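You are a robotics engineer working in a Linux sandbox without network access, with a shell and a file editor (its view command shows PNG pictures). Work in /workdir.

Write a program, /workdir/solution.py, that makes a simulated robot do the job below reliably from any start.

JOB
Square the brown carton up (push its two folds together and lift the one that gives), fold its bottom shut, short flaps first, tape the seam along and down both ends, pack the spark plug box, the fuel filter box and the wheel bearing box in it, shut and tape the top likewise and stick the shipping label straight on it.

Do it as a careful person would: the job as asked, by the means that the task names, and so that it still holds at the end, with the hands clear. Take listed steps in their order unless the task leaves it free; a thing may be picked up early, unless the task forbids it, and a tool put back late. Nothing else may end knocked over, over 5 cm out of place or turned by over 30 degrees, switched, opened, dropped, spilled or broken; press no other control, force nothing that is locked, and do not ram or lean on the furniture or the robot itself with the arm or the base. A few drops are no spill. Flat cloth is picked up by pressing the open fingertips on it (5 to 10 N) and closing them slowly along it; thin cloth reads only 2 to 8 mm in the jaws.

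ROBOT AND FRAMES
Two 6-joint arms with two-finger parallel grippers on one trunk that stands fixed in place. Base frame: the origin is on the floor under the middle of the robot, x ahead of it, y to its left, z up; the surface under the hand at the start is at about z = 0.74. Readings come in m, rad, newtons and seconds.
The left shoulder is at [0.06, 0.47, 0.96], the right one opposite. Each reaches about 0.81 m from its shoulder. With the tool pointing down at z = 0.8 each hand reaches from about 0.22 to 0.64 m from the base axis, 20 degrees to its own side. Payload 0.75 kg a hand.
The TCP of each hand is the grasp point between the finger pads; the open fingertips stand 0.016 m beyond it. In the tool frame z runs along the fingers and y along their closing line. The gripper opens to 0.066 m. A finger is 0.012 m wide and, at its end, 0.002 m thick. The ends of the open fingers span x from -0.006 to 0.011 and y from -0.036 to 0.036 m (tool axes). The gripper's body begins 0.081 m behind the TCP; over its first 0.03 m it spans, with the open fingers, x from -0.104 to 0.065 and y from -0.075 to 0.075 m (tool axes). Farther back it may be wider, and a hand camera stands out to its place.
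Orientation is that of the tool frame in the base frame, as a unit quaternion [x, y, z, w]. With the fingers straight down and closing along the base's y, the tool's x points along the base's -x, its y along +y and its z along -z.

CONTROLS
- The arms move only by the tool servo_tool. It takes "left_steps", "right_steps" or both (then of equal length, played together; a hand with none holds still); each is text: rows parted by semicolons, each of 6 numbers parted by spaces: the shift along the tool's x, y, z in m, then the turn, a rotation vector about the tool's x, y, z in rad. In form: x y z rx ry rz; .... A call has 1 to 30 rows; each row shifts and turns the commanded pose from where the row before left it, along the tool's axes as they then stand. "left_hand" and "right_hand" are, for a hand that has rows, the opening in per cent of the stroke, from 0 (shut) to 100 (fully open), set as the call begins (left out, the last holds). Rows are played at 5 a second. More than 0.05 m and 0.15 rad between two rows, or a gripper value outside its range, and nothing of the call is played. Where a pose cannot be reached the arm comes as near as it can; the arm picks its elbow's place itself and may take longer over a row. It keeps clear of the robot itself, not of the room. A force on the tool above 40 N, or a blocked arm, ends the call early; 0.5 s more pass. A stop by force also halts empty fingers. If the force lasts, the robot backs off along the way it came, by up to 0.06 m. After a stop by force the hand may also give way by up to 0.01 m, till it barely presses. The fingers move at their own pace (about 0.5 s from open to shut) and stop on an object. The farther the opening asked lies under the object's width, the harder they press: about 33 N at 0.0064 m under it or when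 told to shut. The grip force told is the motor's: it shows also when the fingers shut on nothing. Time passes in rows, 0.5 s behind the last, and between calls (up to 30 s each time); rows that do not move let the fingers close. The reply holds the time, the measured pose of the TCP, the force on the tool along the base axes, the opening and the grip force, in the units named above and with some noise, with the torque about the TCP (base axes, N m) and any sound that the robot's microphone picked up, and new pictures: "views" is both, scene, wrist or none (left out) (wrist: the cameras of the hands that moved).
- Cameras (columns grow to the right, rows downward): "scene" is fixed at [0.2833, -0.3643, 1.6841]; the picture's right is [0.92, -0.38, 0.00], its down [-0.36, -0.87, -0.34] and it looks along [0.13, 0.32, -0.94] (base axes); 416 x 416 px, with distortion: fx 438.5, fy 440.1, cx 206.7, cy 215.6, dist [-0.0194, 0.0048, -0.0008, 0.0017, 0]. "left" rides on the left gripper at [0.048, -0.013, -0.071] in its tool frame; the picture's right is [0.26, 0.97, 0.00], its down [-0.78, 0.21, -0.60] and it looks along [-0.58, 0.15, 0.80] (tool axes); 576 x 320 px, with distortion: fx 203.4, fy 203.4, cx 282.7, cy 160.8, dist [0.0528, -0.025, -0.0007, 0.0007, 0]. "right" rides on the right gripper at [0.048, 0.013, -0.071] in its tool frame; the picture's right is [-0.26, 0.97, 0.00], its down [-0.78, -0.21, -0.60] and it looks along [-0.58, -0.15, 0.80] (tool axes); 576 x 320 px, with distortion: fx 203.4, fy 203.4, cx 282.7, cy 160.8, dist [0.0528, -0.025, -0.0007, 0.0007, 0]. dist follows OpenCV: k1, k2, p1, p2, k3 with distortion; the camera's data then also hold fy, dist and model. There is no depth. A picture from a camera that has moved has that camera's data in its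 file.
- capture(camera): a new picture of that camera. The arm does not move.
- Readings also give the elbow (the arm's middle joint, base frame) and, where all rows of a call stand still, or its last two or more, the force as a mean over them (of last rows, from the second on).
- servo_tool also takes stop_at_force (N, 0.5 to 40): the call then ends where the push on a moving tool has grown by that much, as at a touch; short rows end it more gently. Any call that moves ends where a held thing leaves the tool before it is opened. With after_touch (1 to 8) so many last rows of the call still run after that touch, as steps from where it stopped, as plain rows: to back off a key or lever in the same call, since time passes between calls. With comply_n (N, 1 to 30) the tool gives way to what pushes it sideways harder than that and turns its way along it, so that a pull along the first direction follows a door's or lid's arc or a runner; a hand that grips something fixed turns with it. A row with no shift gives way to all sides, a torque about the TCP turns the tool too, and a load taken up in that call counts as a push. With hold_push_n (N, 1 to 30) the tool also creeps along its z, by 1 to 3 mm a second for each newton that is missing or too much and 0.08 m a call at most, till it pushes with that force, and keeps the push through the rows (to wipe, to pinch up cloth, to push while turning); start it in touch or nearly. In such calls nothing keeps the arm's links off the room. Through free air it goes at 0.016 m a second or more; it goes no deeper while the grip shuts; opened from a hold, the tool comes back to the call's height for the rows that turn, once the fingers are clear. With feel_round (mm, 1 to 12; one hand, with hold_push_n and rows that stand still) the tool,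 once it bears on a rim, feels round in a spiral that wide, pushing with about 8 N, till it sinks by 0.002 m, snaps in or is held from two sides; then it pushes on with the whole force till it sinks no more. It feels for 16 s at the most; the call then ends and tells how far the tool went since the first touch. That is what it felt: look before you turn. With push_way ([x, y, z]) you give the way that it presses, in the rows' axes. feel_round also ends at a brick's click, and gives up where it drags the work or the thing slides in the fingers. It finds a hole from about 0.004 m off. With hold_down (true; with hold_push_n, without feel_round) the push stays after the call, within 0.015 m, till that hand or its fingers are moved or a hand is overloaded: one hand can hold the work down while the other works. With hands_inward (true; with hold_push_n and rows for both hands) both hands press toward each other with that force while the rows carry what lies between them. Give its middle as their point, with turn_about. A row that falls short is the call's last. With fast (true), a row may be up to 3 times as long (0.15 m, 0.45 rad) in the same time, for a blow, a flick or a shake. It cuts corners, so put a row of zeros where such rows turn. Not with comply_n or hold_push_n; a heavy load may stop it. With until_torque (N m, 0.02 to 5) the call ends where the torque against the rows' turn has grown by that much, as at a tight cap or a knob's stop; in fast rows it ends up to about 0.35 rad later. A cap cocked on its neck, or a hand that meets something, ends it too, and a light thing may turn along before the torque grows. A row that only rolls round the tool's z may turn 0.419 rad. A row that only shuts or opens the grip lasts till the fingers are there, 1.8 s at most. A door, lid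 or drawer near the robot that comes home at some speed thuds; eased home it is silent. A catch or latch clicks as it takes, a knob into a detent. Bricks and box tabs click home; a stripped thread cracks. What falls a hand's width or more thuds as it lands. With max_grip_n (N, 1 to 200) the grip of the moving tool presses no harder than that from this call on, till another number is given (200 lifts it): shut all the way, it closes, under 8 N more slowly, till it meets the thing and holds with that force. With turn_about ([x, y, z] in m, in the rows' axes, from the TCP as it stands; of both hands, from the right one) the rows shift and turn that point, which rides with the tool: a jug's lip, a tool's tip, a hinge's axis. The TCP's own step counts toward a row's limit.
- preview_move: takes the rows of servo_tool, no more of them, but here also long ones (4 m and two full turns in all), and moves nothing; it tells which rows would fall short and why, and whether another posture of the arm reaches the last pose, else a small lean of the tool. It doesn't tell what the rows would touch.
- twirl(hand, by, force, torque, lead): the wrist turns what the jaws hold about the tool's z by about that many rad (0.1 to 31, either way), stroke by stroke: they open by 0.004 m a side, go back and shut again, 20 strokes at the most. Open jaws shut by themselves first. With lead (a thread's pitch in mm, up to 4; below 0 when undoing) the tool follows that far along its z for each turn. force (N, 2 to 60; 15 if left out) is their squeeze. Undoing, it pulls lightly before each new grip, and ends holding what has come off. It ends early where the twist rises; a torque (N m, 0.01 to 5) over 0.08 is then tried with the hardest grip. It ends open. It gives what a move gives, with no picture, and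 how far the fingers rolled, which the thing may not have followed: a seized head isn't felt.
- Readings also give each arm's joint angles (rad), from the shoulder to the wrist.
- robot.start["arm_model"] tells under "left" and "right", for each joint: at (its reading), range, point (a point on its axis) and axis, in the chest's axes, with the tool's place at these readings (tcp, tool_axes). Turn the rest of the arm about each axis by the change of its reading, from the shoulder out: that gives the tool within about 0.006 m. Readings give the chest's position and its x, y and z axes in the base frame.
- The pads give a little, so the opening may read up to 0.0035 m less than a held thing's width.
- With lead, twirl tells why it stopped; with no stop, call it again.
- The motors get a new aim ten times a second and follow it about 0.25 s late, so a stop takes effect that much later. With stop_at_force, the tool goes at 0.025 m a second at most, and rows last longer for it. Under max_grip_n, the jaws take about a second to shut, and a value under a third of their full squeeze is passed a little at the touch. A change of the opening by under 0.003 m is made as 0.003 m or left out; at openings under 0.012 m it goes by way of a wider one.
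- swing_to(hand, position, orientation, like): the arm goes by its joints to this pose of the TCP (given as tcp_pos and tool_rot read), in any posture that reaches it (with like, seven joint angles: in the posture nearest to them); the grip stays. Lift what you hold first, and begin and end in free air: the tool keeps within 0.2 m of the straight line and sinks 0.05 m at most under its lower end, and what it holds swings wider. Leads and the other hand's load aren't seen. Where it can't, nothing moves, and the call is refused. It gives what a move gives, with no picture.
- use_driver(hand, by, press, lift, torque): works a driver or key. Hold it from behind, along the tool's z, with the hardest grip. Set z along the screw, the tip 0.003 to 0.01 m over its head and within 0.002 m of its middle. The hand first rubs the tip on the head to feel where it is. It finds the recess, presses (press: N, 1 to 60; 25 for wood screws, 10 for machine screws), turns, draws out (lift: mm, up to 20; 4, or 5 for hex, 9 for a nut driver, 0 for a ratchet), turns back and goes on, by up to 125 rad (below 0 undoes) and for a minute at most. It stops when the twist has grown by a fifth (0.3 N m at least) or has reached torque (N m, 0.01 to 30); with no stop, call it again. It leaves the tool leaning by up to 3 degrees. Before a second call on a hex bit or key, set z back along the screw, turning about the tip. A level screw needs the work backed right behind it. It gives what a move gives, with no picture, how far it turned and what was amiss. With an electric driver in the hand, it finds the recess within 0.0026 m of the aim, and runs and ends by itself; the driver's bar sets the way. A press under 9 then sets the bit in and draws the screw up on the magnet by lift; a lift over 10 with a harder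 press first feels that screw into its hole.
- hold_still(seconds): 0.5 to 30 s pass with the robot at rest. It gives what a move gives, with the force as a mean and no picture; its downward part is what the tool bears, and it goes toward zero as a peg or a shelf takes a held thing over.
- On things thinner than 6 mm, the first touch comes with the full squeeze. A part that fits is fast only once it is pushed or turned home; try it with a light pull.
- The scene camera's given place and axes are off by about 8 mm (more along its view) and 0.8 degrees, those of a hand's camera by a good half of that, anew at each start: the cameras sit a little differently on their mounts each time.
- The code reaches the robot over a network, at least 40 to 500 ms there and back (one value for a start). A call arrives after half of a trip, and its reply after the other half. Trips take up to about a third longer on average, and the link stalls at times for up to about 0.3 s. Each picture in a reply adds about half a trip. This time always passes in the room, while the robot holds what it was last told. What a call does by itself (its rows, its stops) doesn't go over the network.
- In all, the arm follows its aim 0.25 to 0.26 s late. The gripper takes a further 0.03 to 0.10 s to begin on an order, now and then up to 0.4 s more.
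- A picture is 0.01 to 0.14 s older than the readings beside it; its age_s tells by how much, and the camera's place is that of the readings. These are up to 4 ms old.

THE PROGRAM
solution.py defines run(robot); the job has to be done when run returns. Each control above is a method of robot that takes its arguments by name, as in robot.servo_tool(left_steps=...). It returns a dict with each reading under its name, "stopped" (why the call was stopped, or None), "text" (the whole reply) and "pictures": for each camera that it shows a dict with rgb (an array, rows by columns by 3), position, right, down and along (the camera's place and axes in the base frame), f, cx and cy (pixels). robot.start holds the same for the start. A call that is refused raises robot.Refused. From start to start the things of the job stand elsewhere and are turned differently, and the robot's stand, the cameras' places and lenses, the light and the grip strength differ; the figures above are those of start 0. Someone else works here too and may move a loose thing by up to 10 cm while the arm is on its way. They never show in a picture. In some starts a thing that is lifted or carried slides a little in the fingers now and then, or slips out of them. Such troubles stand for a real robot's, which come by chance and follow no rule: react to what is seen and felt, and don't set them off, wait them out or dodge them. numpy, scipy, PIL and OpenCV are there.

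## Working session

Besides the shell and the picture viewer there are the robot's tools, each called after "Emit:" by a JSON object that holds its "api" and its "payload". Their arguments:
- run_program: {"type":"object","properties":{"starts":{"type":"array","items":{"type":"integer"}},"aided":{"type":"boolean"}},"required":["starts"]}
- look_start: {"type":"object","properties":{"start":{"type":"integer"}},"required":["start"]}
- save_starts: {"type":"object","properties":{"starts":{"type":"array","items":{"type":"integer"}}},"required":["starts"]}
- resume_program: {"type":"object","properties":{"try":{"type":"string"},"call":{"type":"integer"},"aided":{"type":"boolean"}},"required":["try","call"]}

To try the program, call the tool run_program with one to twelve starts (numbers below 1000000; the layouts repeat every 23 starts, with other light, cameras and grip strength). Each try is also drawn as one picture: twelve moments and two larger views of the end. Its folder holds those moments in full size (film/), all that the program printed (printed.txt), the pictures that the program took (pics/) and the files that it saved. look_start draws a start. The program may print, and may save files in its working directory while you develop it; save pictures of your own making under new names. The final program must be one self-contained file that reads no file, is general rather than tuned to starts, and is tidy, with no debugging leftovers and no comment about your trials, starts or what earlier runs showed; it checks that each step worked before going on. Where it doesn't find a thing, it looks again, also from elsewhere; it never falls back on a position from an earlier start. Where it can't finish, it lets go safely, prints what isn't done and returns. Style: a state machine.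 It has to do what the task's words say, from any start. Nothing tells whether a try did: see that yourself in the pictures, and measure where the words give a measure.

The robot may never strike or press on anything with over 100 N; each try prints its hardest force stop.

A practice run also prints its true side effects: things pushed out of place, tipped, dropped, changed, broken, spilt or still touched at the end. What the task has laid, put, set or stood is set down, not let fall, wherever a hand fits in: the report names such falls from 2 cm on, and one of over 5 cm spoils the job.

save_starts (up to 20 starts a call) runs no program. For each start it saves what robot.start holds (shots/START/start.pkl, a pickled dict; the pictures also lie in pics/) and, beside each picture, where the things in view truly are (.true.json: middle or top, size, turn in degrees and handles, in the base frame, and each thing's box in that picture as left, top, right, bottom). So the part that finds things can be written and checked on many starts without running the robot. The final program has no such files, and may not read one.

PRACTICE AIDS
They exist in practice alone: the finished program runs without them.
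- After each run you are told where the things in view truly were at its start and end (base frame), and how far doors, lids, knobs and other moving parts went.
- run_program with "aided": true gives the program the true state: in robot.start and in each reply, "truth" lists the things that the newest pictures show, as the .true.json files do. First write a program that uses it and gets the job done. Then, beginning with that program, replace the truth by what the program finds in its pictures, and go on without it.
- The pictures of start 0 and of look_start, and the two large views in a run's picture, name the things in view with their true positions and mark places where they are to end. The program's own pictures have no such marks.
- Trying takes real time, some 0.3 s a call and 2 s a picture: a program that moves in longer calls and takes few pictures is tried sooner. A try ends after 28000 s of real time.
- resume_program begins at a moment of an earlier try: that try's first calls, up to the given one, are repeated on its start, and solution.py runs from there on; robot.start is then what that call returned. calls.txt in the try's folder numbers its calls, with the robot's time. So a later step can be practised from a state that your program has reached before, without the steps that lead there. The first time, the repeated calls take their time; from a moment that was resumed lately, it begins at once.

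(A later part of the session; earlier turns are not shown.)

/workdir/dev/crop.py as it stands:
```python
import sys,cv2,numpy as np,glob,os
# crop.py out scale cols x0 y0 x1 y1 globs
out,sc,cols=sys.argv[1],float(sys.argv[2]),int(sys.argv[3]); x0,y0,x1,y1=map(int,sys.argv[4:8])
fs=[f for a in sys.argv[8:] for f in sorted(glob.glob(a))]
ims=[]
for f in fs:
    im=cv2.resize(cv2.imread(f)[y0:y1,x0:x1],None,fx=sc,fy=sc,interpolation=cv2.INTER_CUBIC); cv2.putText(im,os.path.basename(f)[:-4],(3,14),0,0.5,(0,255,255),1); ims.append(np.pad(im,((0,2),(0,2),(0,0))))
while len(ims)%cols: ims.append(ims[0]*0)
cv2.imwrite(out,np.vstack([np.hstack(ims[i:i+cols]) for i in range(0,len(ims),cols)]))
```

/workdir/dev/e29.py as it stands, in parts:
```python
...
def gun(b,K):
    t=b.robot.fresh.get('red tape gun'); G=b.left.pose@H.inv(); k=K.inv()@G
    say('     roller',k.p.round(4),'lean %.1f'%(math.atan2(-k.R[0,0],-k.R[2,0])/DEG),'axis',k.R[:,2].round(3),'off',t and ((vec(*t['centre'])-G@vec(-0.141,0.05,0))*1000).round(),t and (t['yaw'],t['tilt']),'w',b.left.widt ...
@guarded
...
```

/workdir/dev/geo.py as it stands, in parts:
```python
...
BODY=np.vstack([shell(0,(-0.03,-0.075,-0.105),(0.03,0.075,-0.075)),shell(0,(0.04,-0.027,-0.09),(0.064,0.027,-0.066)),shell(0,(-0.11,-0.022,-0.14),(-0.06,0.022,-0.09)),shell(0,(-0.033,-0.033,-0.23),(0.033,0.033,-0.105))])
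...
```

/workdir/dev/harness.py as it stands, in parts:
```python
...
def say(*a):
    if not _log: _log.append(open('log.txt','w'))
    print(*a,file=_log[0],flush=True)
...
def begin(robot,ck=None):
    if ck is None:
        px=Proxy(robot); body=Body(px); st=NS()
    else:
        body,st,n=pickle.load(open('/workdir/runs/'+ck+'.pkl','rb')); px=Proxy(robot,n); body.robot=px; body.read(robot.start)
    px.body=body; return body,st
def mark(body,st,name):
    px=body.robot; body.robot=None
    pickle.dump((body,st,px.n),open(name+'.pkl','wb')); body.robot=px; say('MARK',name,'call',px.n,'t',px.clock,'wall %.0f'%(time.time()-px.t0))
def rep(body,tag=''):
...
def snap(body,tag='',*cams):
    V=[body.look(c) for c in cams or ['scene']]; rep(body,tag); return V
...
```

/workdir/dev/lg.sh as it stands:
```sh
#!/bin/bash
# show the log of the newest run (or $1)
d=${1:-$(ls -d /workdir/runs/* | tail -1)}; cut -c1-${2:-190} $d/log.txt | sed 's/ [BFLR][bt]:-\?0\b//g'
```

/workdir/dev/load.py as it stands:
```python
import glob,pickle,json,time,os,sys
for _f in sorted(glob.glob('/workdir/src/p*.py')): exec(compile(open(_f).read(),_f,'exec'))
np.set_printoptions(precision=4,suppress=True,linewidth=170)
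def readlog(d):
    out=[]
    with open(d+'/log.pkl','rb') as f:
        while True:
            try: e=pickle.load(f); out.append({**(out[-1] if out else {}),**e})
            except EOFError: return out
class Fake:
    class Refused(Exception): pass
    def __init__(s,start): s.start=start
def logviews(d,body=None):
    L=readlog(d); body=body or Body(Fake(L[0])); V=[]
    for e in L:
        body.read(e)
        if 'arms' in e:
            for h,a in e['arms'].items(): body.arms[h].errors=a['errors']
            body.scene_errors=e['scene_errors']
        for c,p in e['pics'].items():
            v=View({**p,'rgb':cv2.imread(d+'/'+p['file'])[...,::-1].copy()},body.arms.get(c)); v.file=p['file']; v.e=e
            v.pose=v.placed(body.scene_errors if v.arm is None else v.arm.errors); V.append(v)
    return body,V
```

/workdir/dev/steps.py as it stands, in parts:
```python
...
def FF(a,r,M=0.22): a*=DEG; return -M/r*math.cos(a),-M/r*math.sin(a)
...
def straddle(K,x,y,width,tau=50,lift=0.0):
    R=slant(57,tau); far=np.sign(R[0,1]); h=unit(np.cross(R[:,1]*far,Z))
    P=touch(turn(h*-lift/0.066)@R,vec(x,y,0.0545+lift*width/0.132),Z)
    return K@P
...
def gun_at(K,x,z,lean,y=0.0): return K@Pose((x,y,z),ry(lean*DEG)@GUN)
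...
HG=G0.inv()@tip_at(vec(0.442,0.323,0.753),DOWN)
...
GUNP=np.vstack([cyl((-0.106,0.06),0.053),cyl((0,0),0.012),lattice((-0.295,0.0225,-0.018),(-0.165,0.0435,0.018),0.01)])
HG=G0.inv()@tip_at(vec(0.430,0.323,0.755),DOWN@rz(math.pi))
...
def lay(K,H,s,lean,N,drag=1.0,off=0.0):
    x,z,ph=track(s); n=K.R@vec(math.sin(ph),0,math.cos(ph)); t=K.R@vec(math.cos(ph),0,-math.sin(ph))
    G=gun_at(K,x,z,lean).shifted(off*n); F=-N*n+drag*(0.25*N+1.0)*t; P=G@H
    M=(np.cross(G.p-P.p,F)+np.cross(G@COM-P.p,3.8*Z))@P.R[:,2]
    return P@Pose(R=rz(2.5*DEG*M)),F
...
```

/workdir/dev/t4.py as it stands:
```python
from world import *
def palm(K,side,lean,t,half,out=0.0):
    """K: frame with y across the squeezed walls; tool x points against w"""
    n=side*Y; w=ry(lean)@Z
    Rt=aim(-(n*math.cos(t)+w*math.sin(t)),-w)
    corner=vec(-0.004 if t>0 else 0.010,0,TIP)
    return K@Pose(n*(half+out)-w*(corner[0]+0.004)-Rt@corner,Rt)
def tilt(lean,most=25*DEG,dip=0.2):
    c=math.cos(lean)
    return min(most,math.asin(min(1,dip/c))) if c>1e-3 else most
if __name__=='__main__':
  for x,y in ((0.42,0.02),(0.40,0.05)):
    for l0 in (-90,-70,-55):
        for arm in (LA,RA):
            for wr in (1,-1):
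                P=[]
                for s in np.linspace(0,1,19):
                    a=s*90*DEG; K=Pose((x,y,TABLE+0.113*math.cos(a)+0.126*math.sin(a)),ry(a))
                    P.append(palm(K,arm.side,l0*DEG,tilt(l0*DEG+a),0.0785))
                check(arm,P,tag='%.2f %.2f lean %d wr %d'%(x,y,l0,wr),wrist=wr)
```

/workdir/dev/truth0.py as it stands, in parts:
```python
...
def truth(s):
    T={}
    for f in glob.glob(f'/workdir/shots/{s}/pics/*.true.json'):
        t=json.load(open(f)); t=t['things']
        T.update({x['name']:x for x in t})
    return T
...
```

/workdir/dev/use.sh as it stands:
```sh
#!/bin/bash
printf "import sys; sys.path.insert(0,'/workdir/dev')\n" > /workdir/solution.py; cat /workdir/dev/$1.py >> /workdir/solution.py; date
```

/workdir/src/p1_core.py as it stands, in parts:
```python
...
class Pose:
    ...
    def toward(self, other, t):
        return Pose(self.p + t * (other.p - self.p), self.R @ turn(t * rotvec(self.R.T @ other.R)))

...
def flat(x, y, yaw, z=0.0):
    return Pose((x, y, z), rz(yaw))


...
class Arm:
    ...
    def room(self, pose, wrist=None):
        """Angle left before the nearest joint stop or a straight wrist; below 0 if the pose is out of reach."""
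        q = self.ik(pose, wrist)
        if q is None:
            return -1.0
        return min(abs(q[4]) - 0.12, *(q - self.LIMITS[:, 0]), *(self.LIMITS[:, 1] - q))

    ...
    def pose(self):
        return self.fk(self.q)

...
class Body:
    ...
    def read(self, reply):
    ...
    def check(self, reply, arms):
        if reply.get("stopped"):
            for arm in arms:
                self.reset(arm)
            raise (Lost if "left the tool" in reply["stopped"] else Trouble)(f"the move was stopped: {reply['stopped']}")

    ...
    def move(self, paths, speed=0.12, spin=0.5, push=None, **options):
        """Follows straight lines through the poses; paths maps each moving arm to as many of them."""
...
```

View /workdir/v/a.png

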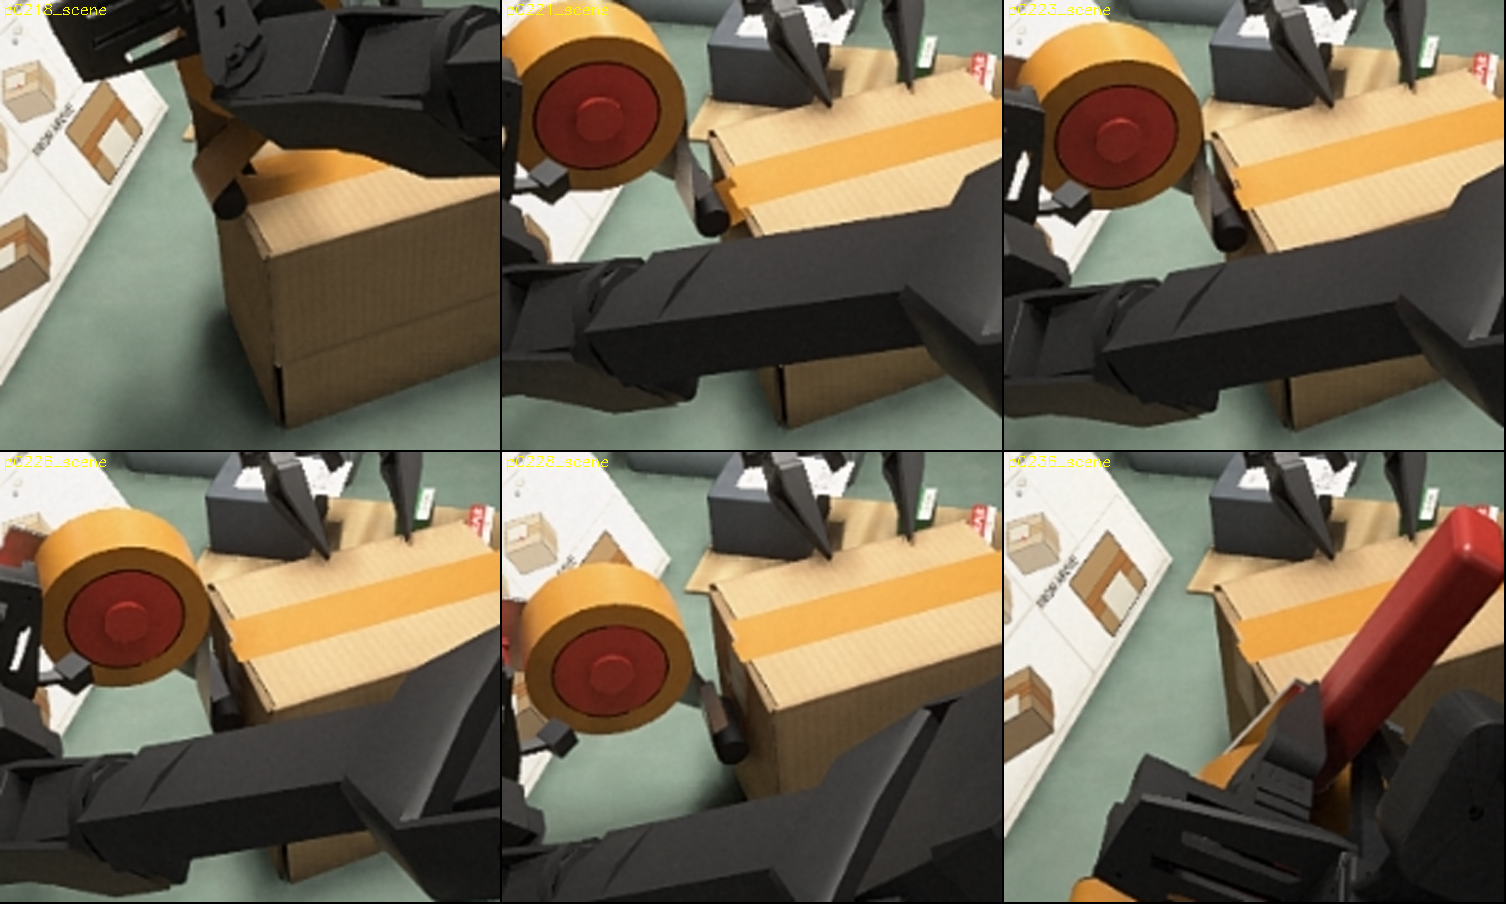

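```bash
cd /workdir && cat > dev/e30.py <<'E'
from harness import *
from steps import *
H=Pose((0,0,0.007))@HG
def gun(b,K):
    t=b.robot.fresh.get('red tape gun'); G=b.left.pose@H.inv(); k=K.inv()@G
    say('     roller',k.p.round(4),'lean %.1f'%(math.atan2(-k.R[0,0],-k.R[2,0])/DEG),'off',t and ((vec(*t['centre'])-G@vec(-0.141,0.05,0))*1000).round(),t and (t['yaw'],t['tilt']),'w',b.left.width)
@guarded
def run(robot):
    b,st=begin(robot,'061_start20/corner'); L,R=b.left,b.right; P=(L,R); K=st.K
    def go(ks,speed=0.035,yaw=-1.5,**kw):
        F=K@Pose((0.1135,0,0),rz(yaw*DEG))@Pose((-0.1135,0,0))
        A=[lay(F,H,*k) for k in ks]; b.move({L:[a[0] for a in A]},speed=speed,spin=0.35,push={L:[a[1] for a in A]},**kw)
    def see(t): snap(b,t); gun(b,K)
    go([(0.15,72,0,0.5,0.004),(0.15,72,7.5,0.3)],0.02); rep(b,'pressed'); gun(b,K)
    go([(0.185,72,7.5,0.3)],0.02); see('laid'); mark(b,st,'laid')
    go([(0.187,65,0,0.3,0.001),(0.21,58,0,0.3,0.001)],0.02); rep(b,'on'); gun(b,K)
    for th in (50,44,38,32,26):
        go([(0.21,th,1.5,0.3)]); rep(b,'lean %d'%th); gun(b,K)
        if 'snap' in b.heard: break
    go([(0.21,th+5,0,0,0.025)]); b.move({L:gun_at(K,0.17,0.09,35)@H}); b.move({L:gun_at(flat(0.5,0.38,10*DEG),0,0.92,-30)@H}); see('off')
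E
dev/use.sh e30
```

```text
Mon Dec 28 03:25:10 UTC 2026
```

Emit:
{"api": "resume_program", "payload": {"try": "061_start20", "call": 221, "aided": true}}

```text
start 20: the program ran to its end; ended at 378 s after 13 calls; force stops 0; side effects: pk gun is still touched; pk carton back bottom is still touched; picture: runs/062_start20/film.png
truly, at the start (base frame, m): brown carton middle [0.465, 0.105, 0.742], turned -90.0 degrees; spark plug box middle [0.355, -0.325, 0.759], turned -90.0 degrees; brown carton inside top [0.42, 0.105, 0.818], turned -90.0 degrees; fuel filter box middle [0.43, -0.35, 0.763], turned -90.0 degrees; wheel bearing box middle [0.435, -0.24, 0.758], turned -90.0 degrees; shipping label middle [0.56, -0.315, 0.821], turned -90.0 degrees; spares board middle [0.48, -0.295, 0.743], turned -90.0 degrees; label feeder middle [0.586, -0.315, 0.783], turned -90.0 degrees; brown carton left bottom flap middle [0.38, 0.14, 0.748], turned to 0.0 degrees (shut 90.0, open 0.0); brown carton front bottom flap middle [0.376, 0.105, 0.742], turned to 0.0 degrees (shut 90.0, open 0.0); brown carton left wall middle [0.465, 0.14, 0.748], turned to 2.0 degrees (shut 90.0, open 0.0); brown carton back bottom flap middle [0.376, -0.045, 0.751], turned to 0.0 degrees (shut 90.0, open 0.0); brown carton back wall middle [0.465, -0.045, 0.751], turned to 178.0 degrees (shut 90.0, open 0.0); brown carton right bottom flap middle [0.38, -0.08, 0.744], turned to -0.0 degrees (shut 90.0, open 0.0); brown carton left top flap middle [0.55, 0.14, 0.748], turned to 0.0 degrees (shut 90.0, open 0.0); brown carton front top flap middle [0.554, 0.105, 0.742], turned to 0.0 degrees (shut 90.0, open 0.0)
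truly, at the end (base frame, m): brown carton middle [0.363, 0.106, 0.866], turned -145.0 degrees; spark plug box middle [0.355, -0.325, 0.759], turned -90.0 degrees; brown carton inside top [0.407, 0.044, 0.911], turned -145.0 degrees; fuel filter box middle [0.43, -0.35, 0.763], turned -90.0 degrees; shipping label middle [0.56, -0.315, 0.821], turned -90.0 degrees; brown carton back bottom flap middle [0.424, 0.008, 0.917], turned to 90.4 degrees (shut 90.0, open 0.0); brown carton back wall middle [0.447, -0.023, 0.866], turned to 92.5 degrees (shut 90.0, open 0.0); red tape gun middle [0.391, 0.359, 1.018], turned 8.0 degrees; brown carton right bottom flap middle [0.345, -0.003, 0.909], turned to 96.6 degrees (shut 90.0, open 0.0); brown carton front bottom flap middle [0.385, 0.075, 0.917], turned to 90.5 degrees (shut 90.0, open 0.0); brown carton left bottom flap middle [0.464, 0.086, 0.906], turned to 100.6 degrees (shut 90.0, open 0.0); brown carton right wall middle [0.314, -0.023, 0.866], turned to 87.5 degrees (shut 90.0, open 0.0); brown carton back top flap middle [0.446, -0.023, 0.778], turned to 0.4 degrees (shut 90.0, open 0.0); brown carton left wall middle [0.496, 0.106, 0.866], turned to 87.5 degrees (shut 90.0, open 0.0); brown carton left top flap middle [0.496, 0.106, 0.782], turned to 0.0 degrees (shut 90.0, open 0.0); brown carton front top flap middle [0.363, 0.105, 0.778], turned to 1.6 degrees (shut 90.0, open 0.0)
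truly, parts that move: brown carton left bottom flap turns from 90 (shut) to 0 (open) degrees: 0 at the start, 0 to 100.6 on the way, 100.6 at the end; brown carton front bottom flap turns from 90 (shut) to 0 (open) degrees: 0 at the start, 0 to 90.6 on the way, 90.5 at the end; brown carton left wall turns from 90 (shut) to 0 (open) degrees: 2 at the start, 2 to 87.5 on the way, 87.5 at the end; brown carton back bottom flap turns from 90 (shut) to 0 (open) degrees: 0 at the start, 0 to 90.5 on the way, 90.4 at the end; brown carton back wall turns from 90 (shut) to 0 (open) degrees: 178 at the start, 92.5 to 178 on the way, 92.5 at the end; brown carton right bottom flap turns from 90 (shut) to 0 (open) degrees: -0 at the start, -0 to 96.6 on the way, 96.6 at the end; brown carton left top flap turns from 90 (shut) to 0 (open) degrees: 0 at the start, 0 to 0 on the way, 0 at the end; brown carton front top flap turns from 90 (shut) to 0 (open) degrees: 0 at the start, 0 to 2.4 on the way, 1.6 at the end
```

```bash
cd /workdir && dev/lg.sh "" 130; d=$(ls -d runs/* | tail -1); python3 dev/crop.py v/a.png 2.5 3 60 130 260 310 "$d/p*_scene.png"
```

```text
  #222 heard: rip
222 pressed l e[-1, -6, 3] F[20, 2, -9] w22 r e[-2, 2, -4] F[-2, 0, 15] w66 |  Bb:90 Bw:93 Fb:90 Ft:2 Lb:101 Lw:87
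     roller [ 0.1195 -0.0034  0.0418] lean 73.1 off [-2. -2.  1.] (-147.0, 91) w 0.0218
  #223 heard: rip
224 laid l e[-1, -7, 5] F[4, 4, 0] w22 r e[-2, 2, -4] F[0, 1, 14] w66 |  Bb:90 Bw:93 Fb:90 Lb:101 Lw:87 Rb:97 Rw:87 C[0.
     roller [ 0.1181 -0.0038  0.0105] lean 73.7 off [-2. -2.  1.] (-147.0, 91) w 0.0219
MARK laid call 224 t 360.9 wall 9
225 on l e[3, -3, 1] F[15, -3, -11] w22 r e[-2, 2, -4] F[-1, 0, 14] w66 |  Bb:90 Bw:93 Fb:90 Lb:101 Lw:87 Rb:97 Rw:87 C[
     roller [ 0.1264 -0.0038 -0.0227] lean 58.1 off [-2. -1. -0.] (-146.0, 91) w 0.0219
226 lean 50 l e[1, -6, -1] F[13, -2, -10] w22 r e[-2, 2, -4] F[-1, 0, 14] w66 |  Bb:90 Bw:93 Fb:90 Lb:101 Lw:87 Rb:97 Rw
     roller [ 0.119  -0.004  -0.0225] lean 51.4 off [-1. -0.  0.] (-146.0, 91) w 0.0219
227 lean 44 l e[0, -6, 1] F[14, -2, -9] w22 r e[-2, 2, -4] F[0, 0, 14] w66 |  Bb:90 Bw:93 Fb:90 Lb:101 Lw:87 Rb:97 Rw:87
     roller [ 0.118  -0.0046 -0.0206] lean 45.5 off [-1. -1. -1.] (-146.0, 91) w 0.0219
228 lean 38 l e[4, -1, 3] F[15, -2, -8] w22 r e[-3, 1, -4] F[0, -1, 13] w66 |  Bb:90 Bw:93 Fb:90 Lb:101 Lw:87 Rb:97 Rw:8
     roller [ 0.1244 -0.004  -0.0191] lean 39.2 off [-1. -1. -1.] (-144.0, 92) w 0.0219
229 lean 32 l e[7, 3, 7] F[17, -1, -6] w22 r e[-3, 1, -4] F[-1, 0, 15] w66 |  Bb:90 Bw:93 Fb:90 Lb:101 Lw:88 Rb:97 Rw:87
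     roller [ 0.1305 -0.0041 -0.0166] lean 32.7 off [-1. -0.  1.] (-143.0, 92) w 0.0219
230 lean 26 l e[9, 6, 12] F[17, 0, -5] w22 r e[-3, 1, -4] F[0, 0, 15] w66 |  Bb:90 Bw:92 Fb:90 Lb:101 Lw:88 Rb:97 Rw:88 
     roller [ 0.1357 -0.0053 -0.012 ] lean 26.3 off [-0.  1.  1.] (-142.0, 92) w 0.0219
  #232 heard: snap
234 off l e[3, -3, 2] F[10, 2, -8] w22 r e[-3, 1, -4] F[-1, -1, 14] w66 |  Bb:90 Bw:92 Fb:90 Ft:2 Lb:101 Lw:88 Rb:97 Rw:
     roller [0.2635 0.2245 0.0569] lean -28.3 off [ 0.  1. -1.] (8.0, 90) w 0.0218
```

View /workdir/v/a.png

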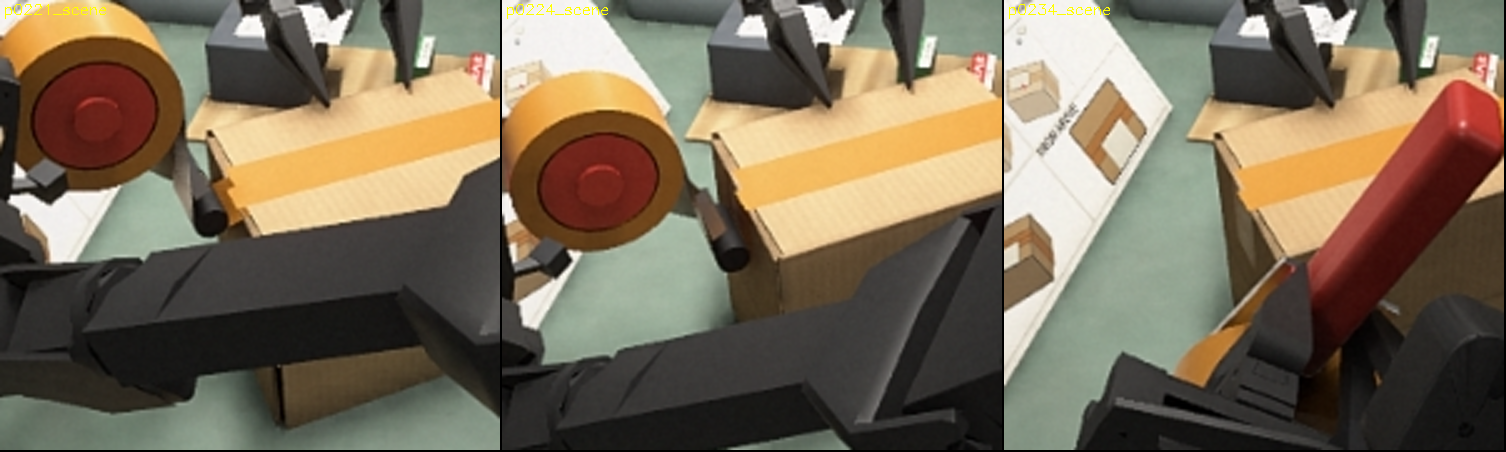

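```bash
cd /workdir && python3 - <<'E'
s=open('dev/e30.py').read()
s=s.replace("go([(0.185,72,7.5,0.3)],0.02); see('laid')","go([(0.178,72,7.5,0.3)],0.02); see('laid')")
s=s.replace("    go([(0.187,65,0,0.3,0.001),(0.21,58,0,0.3,0.001)],0.02); rep(b,'on'); gun(b,K)\n","")
s=s.replace("for th in (50,44,38,32,26):","for th in (50,44,38,32,26,20,14):").replace("go([(0.21,th,1.5,0.3)])","go([(0.178,th,3,0.3)])")
s=s.replace("    go([(0.21,th+5,0,0,0.025)]);","    see('cut'); go([(0.178,th+5,0,0,0.025)]); see('away');")
open('dev/e31.py','w').write(s)
E
dev/use.sh e31; python3 - <<'E'
import cv2,numpy as np
R='/workdir/runs/'
A=[cv2.resize(cv2.imread(R+f),None,fx=1.5,fy=1.5,interpolation=cv2.INTER_CUBIC) for f in ('005_start21/pics/037_left.png','005_start21/pics/047_left.png')]
cv2.imwrite('/workdir/v/b.png',np.hstack([cv2.resize(a[:,400:],None,fx=1.6,fy=1.6,interpolation=cv2.INTER_CUBIC) for a in A]))
E
```

```text
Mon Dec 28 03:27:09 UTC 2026
```

Emit:
{"api": "resume_program", "payload": {"try": "061_start20", "call": 221, "aided": true}}

```text
start 20: the program ran to its end; ended at 376 s after 13 calls; force stops 0; side effects: pk gun is still touched; pk carton back bottom is still touched; picture: runs/063_start20/film.png
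truly, at the start (base frame, m): brown carton middle [0.465, 0.105, 0.742], turned -90.0 degrees; spark plug box middle [0.355, -0.325, 0.759], turned -90.0 degrees; brown carton inside top [0.42, 0.105, 0.818], turned -90.0 degrees; fuel filter box middle [0.43, -0.35, 0.763], turned -90.0 degrees; wheel bearing box middle [0.435, -0.24, 0.758], turned -90.0 degrees; shipping label middle [0.56, -0.315, 0.821], turned -90.0 degrees; spares board middle [0.48, -0.295, 0.743], turned -90.0 degrees; label feeder middle [0.586, -0.315, 0.783], turned -90.0 degrees; brown carton left bottom flap middle [0.38, 0.14, 0.748], turned to 0.0 degrees (shut 90.0, open 0.0); brown carton front bottom flap middle [0.376, 0.105, 0.742], turned to 0.0 degrees (shut 90.0, open 0.0); brown carton left wall middle [0.465, 0.14, 0.748], turned to 2.0 degrees (shut 90.0, open 0.0); brown carton back bottom flap middle [0.376, -0.045, 0.751], turned to 0.0 degrees (shut 90.0, open 0.0); brown carton back wall middle [0.465, -0.045, 0.751], turned to 178.0 degrees (shut 90.0, open 0.0); brown carton right bottom flap middle [0.38, -0.08, 0.744], turned to -0.0 degrees (shut 90.0, open 0.0); brown carton left top flap middle [0.55, 0.14, 0.748], turned to 0.0 degrees (shut 90.0, open 0.0); brown carton front top flap middle [0.554, 0.105, 0.742], turned to 0.0 degrees (shut 90.0, open 0.0)
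truly, at the end (base frame, m): brown carton middle [0.359, 0.107, 0.866], turned -143.0 degrees; spark plug box middle [0.355, -0.325, 0.759], turned -90.0 degrees; brown carton inside top [0.405, 0.045, 0.911], turned -143.0 degrees; fuel filter box middle [0.43, -0.35, 0.763], turned -90.0 degrees; shipping label middle [0.56, -0.315, 0.821], turned -90.0 degrees; brown carton back bottom flap middle [0.423, 0.01, 0.917], turned to 90.4 degrees (shut 90.0, open 0.0); brown carton back wall middle [0.445, -0.021, 0.866], turned to 92.6 degrees (shut 90.0, open 0.0); red tape gun middle [0.391, 0.359, 1.018], turned 7.0 degrees; brown carton right bottom flap middle [0.344, -0.002, 0.909], turned to 96.6 degrees (shut 90.0, open 0.0); brown carton front bottom flap middle [0.382, 0.076, 0.917], turned to 90.5 degrees (shut 90.0, open 0.0); brown carton left bottom flap middle [0.461, 0.089, 0.906], turned to 100.6 degrees (shut 90.0, open 0.0); brown carton right wall middle [0.312, -0.024, 0.866], turned to 87.4 degrees (shut 90.0, open 0.0); brown carton back top flap middle [0.445, -0.02, 0.778], turned to 0.5 degrees (shut 90.0, open 0.0); brown carton left wall middle [0.492, 0.11, 0.866], turned to 87.4 degrees (shut 90.0, open 0.0); brown carton left top flap middle [0.492, 0.11, 0.782], turned to 0.0 degrees (shut 90.0, open 0.0); brown carton front top flap middle [0.36, 0.106, 0.778], turned to 1.5 degrees (shut 90.0, open 0.0)
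truly, parts that move: brown carton left bottom flap turns from 90 (shut) to 0 (open) degrees: 0 at the start, 0 to 100.6 on the way, 100.6 at the end; brown carton front bottom flap turns from 90 (shut) to 0 (open) degrees: 0 at the start, 0 to 90.6 on the way, 90.5 at the end; brown carton left wall turns from 90 (shut) to 0 (open) degrees: 2 at the start, 2 to 87.4 on the way, 87.4 at the end; brown carton back bottom flap turns from 90 (shut) to 0 (open) degrees: 0 at the start, 0 to 90.5 on the way, 90.4 at the end; brown carton back wall turns from 90 (shut) to 0 (open) degrees: 178 at the start, 92.6 to 178 on the way, 92.6 at the end; brown carton right bottom flap turns from 90 (shut) to 0 (open) degrees: -0 at the start, -0 to 96.6 on the way, 96.6 at the end; brown carton left top flap turns from 90 (shut) to 0 (open) degrees: 0 at the start, 0 to 0 on the way, 0 at the end; brown carton front top flap turns from 90 (shut) to 0 (open) degrees: 0 at the start, 0 to 2.4 on the way, 1.5 at the end
```

```bash
cd /workdir && dev/lg.sh "" 110; d=$(ls -d runs/* | tail -1); python3 dev/crop.py v/a.png 2 5 60 130 260 310 "$d/p*_scene.png"
```

```text
  #222 heard: rip
222 pressed l e[-1, -6, 3] F[18, 2, -8] w22 r e[-2, 2, -4] F[-2, 0, 15] w66 |  Bb:90 Bw:93 Fb:90 Ft:2 Lb:
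     roller [ 0.1191 -0.0028  0.0418] lean 73.0 off [-3. -2.  2.] (-147.0, 91) w 0.0218
224 laid l e[-1, -7, 5] F[8, 4, 0] w22 r e[-2, 2, -4] F[0, 1, 14] w66 |  Bb:90 Bw:93 Fb:90 Ft:2 Lb:101 Lt
     roller [ 0.1188 -0.004   0.0165] lean 73.4 off [-2. -1.  1.] (-147.0, 91) w 0.0218
MARK laid call 224 t 360.5 wall 7
225 lean 50 l e[-1, -8, -1] F[16, -2, -8] w22 r e[-2, 2, -4] F[0, 0, 14] w66 |  Bb:90 Bw:93 Fb:90 Ft:2 Lb
     roller [ 0.1148 -0.0038  0.0114] lean 52.2 off [-2. -0.  1.] (-147.0, 91) w 0.0219
226 lean 44 l e[-1, -8, 0] F[14, -2, -8] w22 r e[-2, 2, -4] F[-1, 0, 14] w66 |  Bb:90 Bw:93 Fb:90 Ft:2 Lb
     roller [ 0.1142 -0.0038  0.0122] lean 46.2 off [-1. -1.  0.] (-147.0, 91) w 0.0219
227 lean 38 l e[1, -6, -1] F[15, -2, -9] w22 r e[-2, 2, -4] F[0, 0, 14] w66 |  Bb:90 Bw:93 Fb:90 Ft:2 Lb:
     roller [ 0.1158 -0.004   0.0111] lean 40.5 off [-1. -0.  0.] (-146.0, 91) w 0.0219
  #228 heard: snap
228 lean 32 l e[1, -4, 1] F[16, -2, -7] w22 r e[-3, 1, -4] F[0, -1, 14] w66 |  Bb:90 Bw:93 Fb:90 Ft:2 Lb:
     roller [ 0.118  -0.0035  0.0119] lean 33.9 off [-1. -0.  0.] (-145.0, 92) w 0.0219
229 cut l e[1, -4, 1] F[16, -2, -7] w22 r e[-3, 1, -4] F[0, -1, 14] w66 |  Bb:90 Bw:93 Fb:90 Ft:2 Lw
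     roller [ 0.118  -0.0035  0.0119] lean 33.9 off [-1. -0.  0.] (-145.0, 92) w 0.0219
231 away l e[1, -3, 5] F[-12, 2, -3] w22 r e[-3, 1, -4] F[-1, -1, 14] w66 |  Bb:90 Bw:93 Fb:90 Ft:2 Lb:10
     roller [ 0.1499 -0.0046  0.0131] lean 36.9 off [-1.  0.  0.] (-145.0, 92) w 0.0219
234 off l e[3, -2, 2] F[10, 2, -6] w22 r e[-3, 1, -4] F[-1, 0, 14] w66 |  Bb:90 Bw:93 Fb:90 Ft:2 Lb:101 L
     roller [0.2638 0.2246 0.0572] lean -28.3 off [ 0.  1. -1.] (7.0, 91) w 0.0218
```

View /workdir/v/a.png

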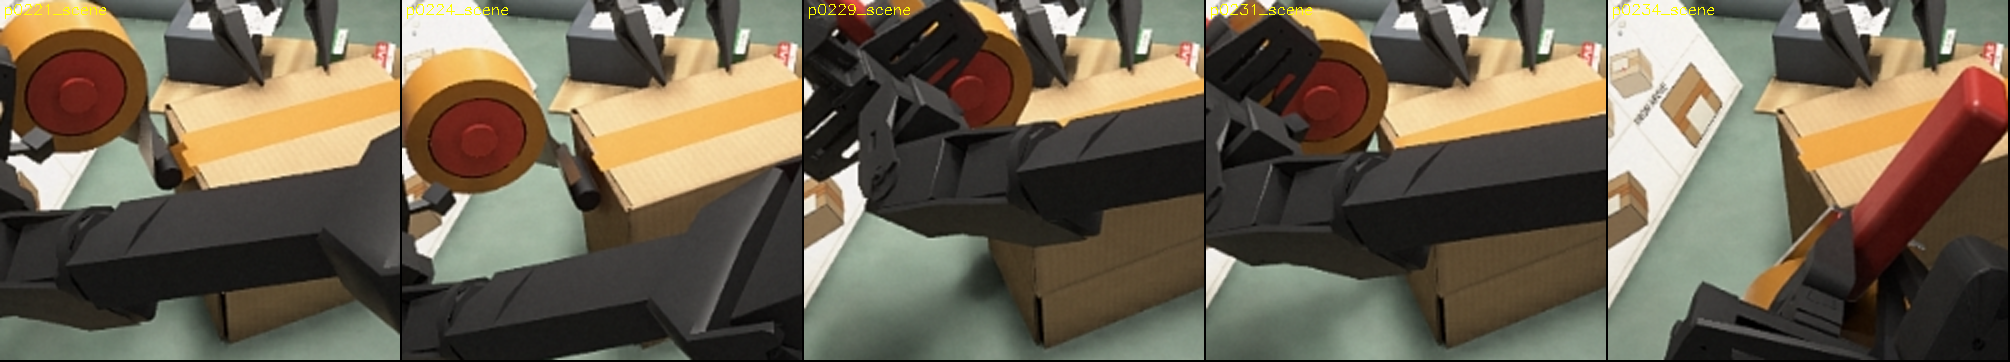

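View /workdir/v/b.png

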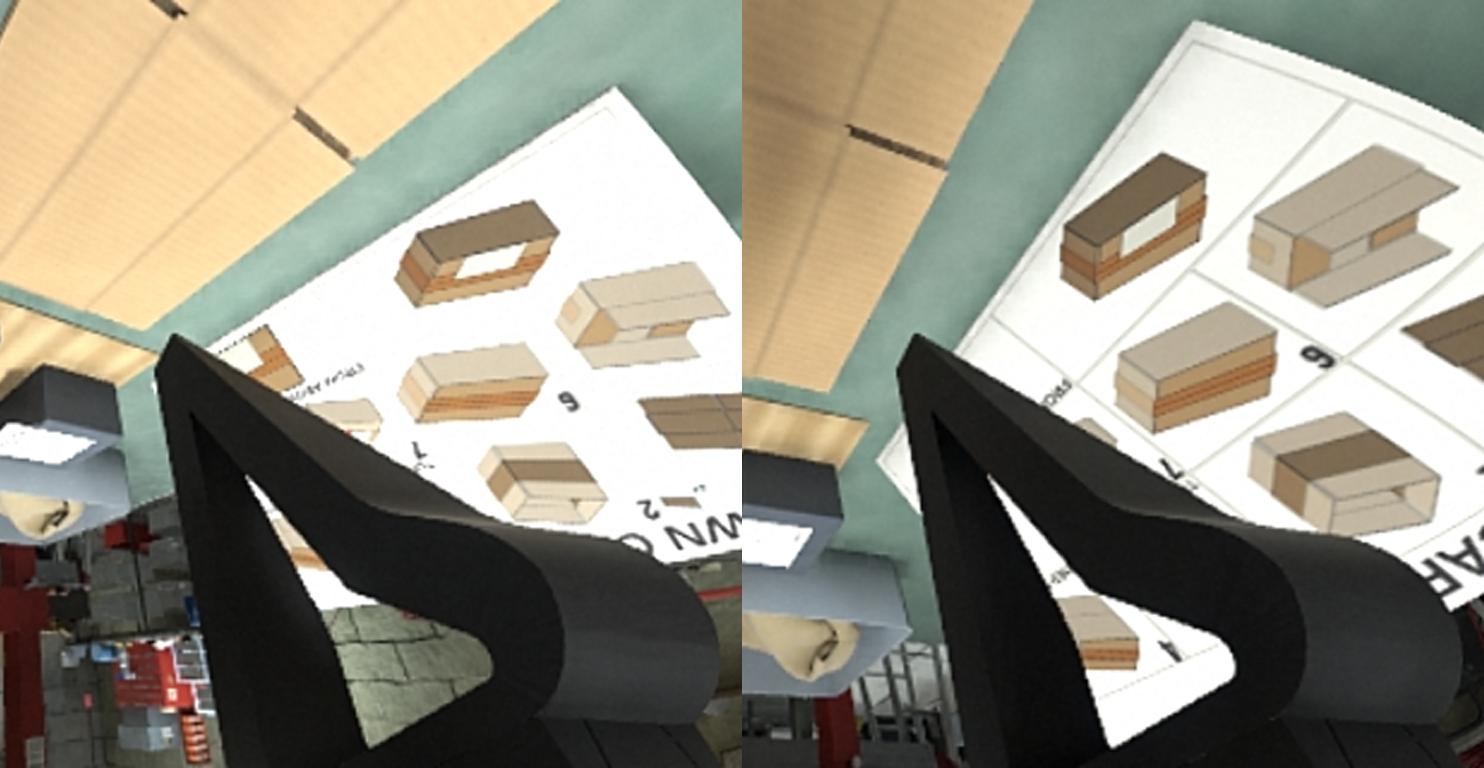

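```bash
cd /workdir
cat dev/e18.py; cat > dev/t22.py <<'E'
from steps import *
def low(a):
    c=np.array([(x,0,z) for x in (-0.1135,0.1135) for z in (-0.126,0.0545)])@ry(a).T; return -c[:,2].min()
for hd1,cx,cy in ((28,0.415,0.04),):
  for d in (1,-1):
   for l0 in (-180,-150,-120,-90):
    l0*=d
    out=[]
    for arm in (LA,RA):
      for wr in (1,-1):
        P=[]
        for s in np.linspace(0,1,25):
            a=d*s*math.pi; k=flat(0.409,0.044,35*DEG).toward(flat(cx,cy,hd1*DEG),s); k.p[2]=TABLE+low(a)+0.015*(0<s<1)
            P.append(palm(k@Pose(R=ry(a))@Pose((0,0,-0.012)),arm.side,l0*DEG,math.asin(0.2)*np.clip(3*math.cos(l0*DEG+a),-1,1),0.0785))
        if min(arm.room(p,wr) for p in P)>0: check(arm,P,tag='dir %d l0 %d wr %d'%(d,l0,wr),wrist=wr)
E
cd dev; python3 t22.py
```

```text
from harness import *
from t4 import palm,tilt
from steps import short2,SH,SF,level,LG
def where(b):
    t=b.robot.fresh['brown carton']; c=vec(*t['centre']); yaw=wrap(t['yaw']*DEG,math.pi)
    return Pose(c,rz(yaw))@Pose((0,-0.0768,0))
@guarded
def run(robot):
    b,st=begin(robot,'041_start20/held'); L,R=b.left,b.right; P=(L,R)
    K0=flat(0.433,0.02,0,TABLE+0.113); l0=-70*DEG; K1=flat(0.415,0.04,25*DEG)
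    hold=lambda K,a,s,out=0: palm(K,a.side,l0,tilt(l0+s*90*DEG),0.0785,out)
    def at(s):
        a=s*90*DEG; k=K0.toward(K1,min(1,2*s)); k.R=rz(25*DEG*max(0,2*s-1)); k.p[2]=TABLE+0.113*math.cos(a)+0.126*math.sin(a)+0.015
        return k@Pose(R=ry(a))
    b.move({a:hold(at(0),a,0) for a in P},speed=0.04)
    for s0 in (0,0.5):
        b.move({a:[hold(at(s),a,s) for s in s0+np.arange(1,6)*0.1] for a in P},speed=0.08,spin=0.4,push={a:-a.side*14*at(s0+0.5).R[:,1] for a in P}); rep(b,'s %.1f'%(s0+0.5))
        if abs(b.left.pose.p-b.left.target.p).max()>0.012: return
    n=K1.R[:,1]
    b.move({a:a.target.shifted(-0.015*Z) for a in P},speed=0.02); rep(b,'down')
    b.press({a:0*Z for a in P})
    b.move({a:a.target.shifted(0.03*a.side*n) for a in P},speed=0.03); snap(b,'off'); mark(b,st,'off')
    b.move({a:a.target.shifted(0.03*a.side*n+0.15*Z) for a in P}); b.sweep({a:REST for a in P}); snap(b,'rest'); mark(b,st,'up')
    K=where(b); say(K.p,K.yaw/DEG); K.p[2]=0.866
    b.sweep({a:a.ik(short2(K,a.side,*SH[0]).shifted(0.12*a.side*n+0.03*Z)) for a in P})
    b.move({a:[short2(K,a.side,*k) for k in SH[:2]] for a in P}); b.settle(*P); snap(b,'beside')
    for k,F in zip(SH[2:],SF[2:]):
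        b.move({a:short2(K,a.side,*k) for a in P},speed=0.04,push={a:K.R@vec(a.side*F[0],0,F[1]) for a in P}); rep(b,str(k))
        if max(abs(a.pose.p-a.target.p).max() for a in P)>0.014: snap(b,'stuck'); return
    snap(b,'125'); mark(b,st,'s125')
    w=0.012
    b.play({a:[a.goal]*7 for a in P},left_hand=w/STROKE*100,right_hand=w/STROKE*100,max_grip_n=15,push={a:-1*Z for a in P})
    snap(b,'pinched'); mark(b,st,'pinched')
    b.play({a:[a.goal]*4 for a in P},left_hand=100,right_hand=100,max_grip_n=200,push={a:0*Z for a in P}); rep(b,'open')
    b.move({a:[short2(K,a.side,0.033,0.0,0.04,25,0),short2(K,a.side,0.033,0.04,0.03,25,0),short2(K,a.side,0.02,0.10,0,48,10)] for a in P},speed=0.06); snap(b,'out'); mark(b,st,'short')
dir 1 l0 -150 wr -1 left room 27 jump 10 [  35.   22.  129.  -34.  -77. -145.] [ 53.  43. 139.   5. -62.  35.] {'table': (0.01, 20), 'handle': (0.003, 20)}
dir 1 l0 -120 wr -1 left room 24 jump 10 [  32.   22.  127.  -40.  -79. -115.] [ 53.  46. 140.   8. -61.  65.] {'handle': (-0.011, 4), 'table': (0.003, 0)}
dir 1 l0 -90 wr -1 left room 16 jump 9 [ 33.  19. 129. -40. -89. -89.] [ 54.  50. 140.   9. -59.  90.] {'handle': (-0.011, 4), 'table': (0.006, 0), 'roll': (-0.007, 4)}
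dir -1 l0 150 wr -1 left room 26 jump 9 [ 33.  21. 133. -38. -76. -29.] [ 52.  43. 141.   7. -62. 149.] {'table': (0.01, 20), 'handle': (0.015, 4)}
dir -1 l0 120 wr -1 left room 23 jump 9 [ 34.  24. 132. -36. -82. -60.] [ 55.  46. 140.  11. -61. 118.] {'table': (0.003, 0), 'handle': (0.009, 4)}
dir -1 l0 90 wr -1 left room 16 jump 9 [ 36.  20. 128. -33. -88. -89.] [ 47.  50. 138.  -5. -60.  91.] {'table': (0.006, 0), 'handle': (-0.007, 4)}
```

```bash
cd /workdir && cat > dev/t23.py <<'E'
from steps import *
H=Pose((0,0,0.007))@HG
for cx,cy in ((0.415,0.04),(0.41,0.01),(0.41,-0.02),(0.43,0.01)):
  for hd in (15,20,25,30,35):
    o=[]
    for zc in (0.866,0.7945):
        K=flat(cx,cy,hd*DEG,zc)
        l0=150 if zc>0.8 else -30
        o.append('palm %3.0f %3.0f'%tuple(a.room(palm(K@Pose((0,0,-0.012 if zc>0.8 else 0.012)),a.side,l0*DEG,math.asin(0.2)*np.sign(math.cos(l0*DEG)),0.0785),-1)/DEG for a in (LA,RA)))
        G=gun_at(K,0.1255,0.01,72); N=gun_at(K,-0.135,0.01,-50); lo=np.vstack([N@H@BODY,N@GUNP]); m=lo[:,0]<0.17
        o.append('far %3.0f end %s near %3.0f low %.3f hold %3.0f |'%(LA.room(G@H,-1)/DEG,(G@vec(-0.295,0.022,0)).round(2),LA.room(N@H,-1)/DEG,lo[m,2].min(),RA.room(straddle(K,0.03,0,0.066))/DEG))
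    print(cx,cy,hd,*o)
for s in range(21):
    T=truth(s); t=T.get('carton leaflet'); 
    if t: print(s,t['centre'],t['yaw'],t['size'])
E
cd dev; python3 t23.py; python3 - <<'E'
import sys; sys.path.insert(0,'/workdir/dev')
from load import *
V=logviews('/workdir/runs/007_start21')
print(len(V), type(V))
E
```

```text
0.415 0.04 15 palm  14   7 far -57 end [0.8  0.14 0.99] near  46 low 0.845 hold  21 | palm  26  14 far -57 end [0.8  0.14 0.92] near  34 low 0.774 hold  15 |
0.415 0.04 20 palm  18  12 far   8 end [0.79 0.18 0.99] near  48 low 0.845 hold  26 | palm  27  10 far   0 end [0.79 0.18 0.92] near  36 low 0.774 hold  20 |
0.415 0.04 25 palm  21  15 far  16 end [0.78 0.21 0.99] near  44 low 0.846 hold  31 | palm  27   7 far   8 end [0.78 0.21 0.92] near  33 low 0.774 hold  25 |
0.415 0.04 30 palm  23  10 far  22 end [0.76 0.24 0.99] near  40 low 0.848 hold  31 | palm  27   2 far  14 end [0.76 0.24 0.92] near  30 low 0.776 hold  26 |
0.415 0.04 35 palm  26   5 far  28 end [0.74 0.27 0.99] near  36 low 0.852 hold  29 | palm  27  -4 far  19 end [0.74 0.27 0.92] near  26 low 0.781 hold  23 |
0.41 0.01 15 palm  14   4 far -57 end [0.8  0.11 0.99] near  48 low 0.845 hold  20 | palm  26  16 far -57 end [0.8  0.11 0.92] near  36 low 0.774 hold  15 |
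0.41 0.01 20 palm  18   9 far   7 end [0.79 0.15 0.99] near  45 low 0.845 hold  25 | palm  26  13 far  -1 end [0.79 0.15 0.92] near  33 low 0.774 hold  20 |
0.41 0.01 25 palm  21  13 far  16 end [0.77 0.18 0.99] near  41 low 0.846 hold  30 | palm  27   9 far   7 end [0.77 0.18 0.92] near  30 low 0.774 hold  25 |
0.41 0.01 30 palm  24  14 far  22 end [0.76 0.21 0.99] near  36 low 0.848 hold  35 | palm  27   5 far  13 end [0.76 0.21 0.92] near  27 low 0.776 hold  30 |
0.41 0.01 35 palm  27   9 far  27 end [0.74 0.24 0.99] near  32 low 0.852 hold  34 | palm  27   0 far  18 end [0.74 0.24 0.92] near  23 low 0.781 hold  28 |
0.41 -0.02 15 palm  14   2 far -57 end [0.8  0.08 0.99] near  45 low 0.845 hold  20 | palm  25  17 far -57 end [0.8  0.08 0.92] near  33 low 0.774 hold  16 |
0.41 -0.02 20 palm  18   7 far   4 end [0.79 0.12 0.99] near  41 low 0.845 hold  25 | palm  26  14 far  -5 end [0.79 0.12 0.92] near  30 low 0.774 hold  21 |
0.41 -0.02 25 palm  22  11 far  13 end [0.77 0.15 0.99] near  37 low 0.846 hold  31 | palm  26  11 far   5 end [0.77 0.15 0.92] near  27 low 0.774 hold  26 |
0.41 -0.02 30 palm  25  15 far  20 end [0.76 0.18 0.99] near  32 low 0.848 hold  36 | palm  26   7 far  12 end [0.76 0.18 0.92] near  23 low 0.776 hold  31 |
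0.41 -0.02 35 palm  29  11 far  26 end [0.74 0.21 0.99] near  27 low 0.852 hold  38 | palm  26   3 far  17 end [0.74 0.21 0.92] near  18 low 0.781 hold  31 |
0.43 0.01 15 palm  12   7 far -57 end [0.82 0.11 0.99] near  48 low 0.848 hold  22 | palm  25  14 far -57 end [0.82 0.11 0.92] near  36 low 0.776 hold  17 |
0.43 0.01 20 palm  16  12 far  -2 end [0.81 0.15 0.99] near  44 low 0.848 hold  27 | palm  26  10 far -57 end [0.81 0.15 0.92] near  33 low 0.776 hold  22 |
0.43 0.01 25 palm  20  15 far  11 end [0.79 0.18 0.99] near  41 low 0.852 hold  33 | palm  26   6 far   2 end [0.79 0.18 0.92] near  30 low 0.781 hold  27 |
0.43 0.01 30 palm  23  10 far  18 end [0.78 0.21 0.99] near  36 low 0.859 hold  33 | palm  26   2 far  10 end [0.78 0.21 0.92] near  27 low 0.787 hold  27 |
0.43 0.01 35 palm  26   4 far  24 end [0.76 0.24 0.99] near  32 low 0.875 hold  31 | palm  26  -5 far  15 end [0.76 0.24 0.92] near  23 low 0.804 hold  25 |
2 <class 'tuple'>
```

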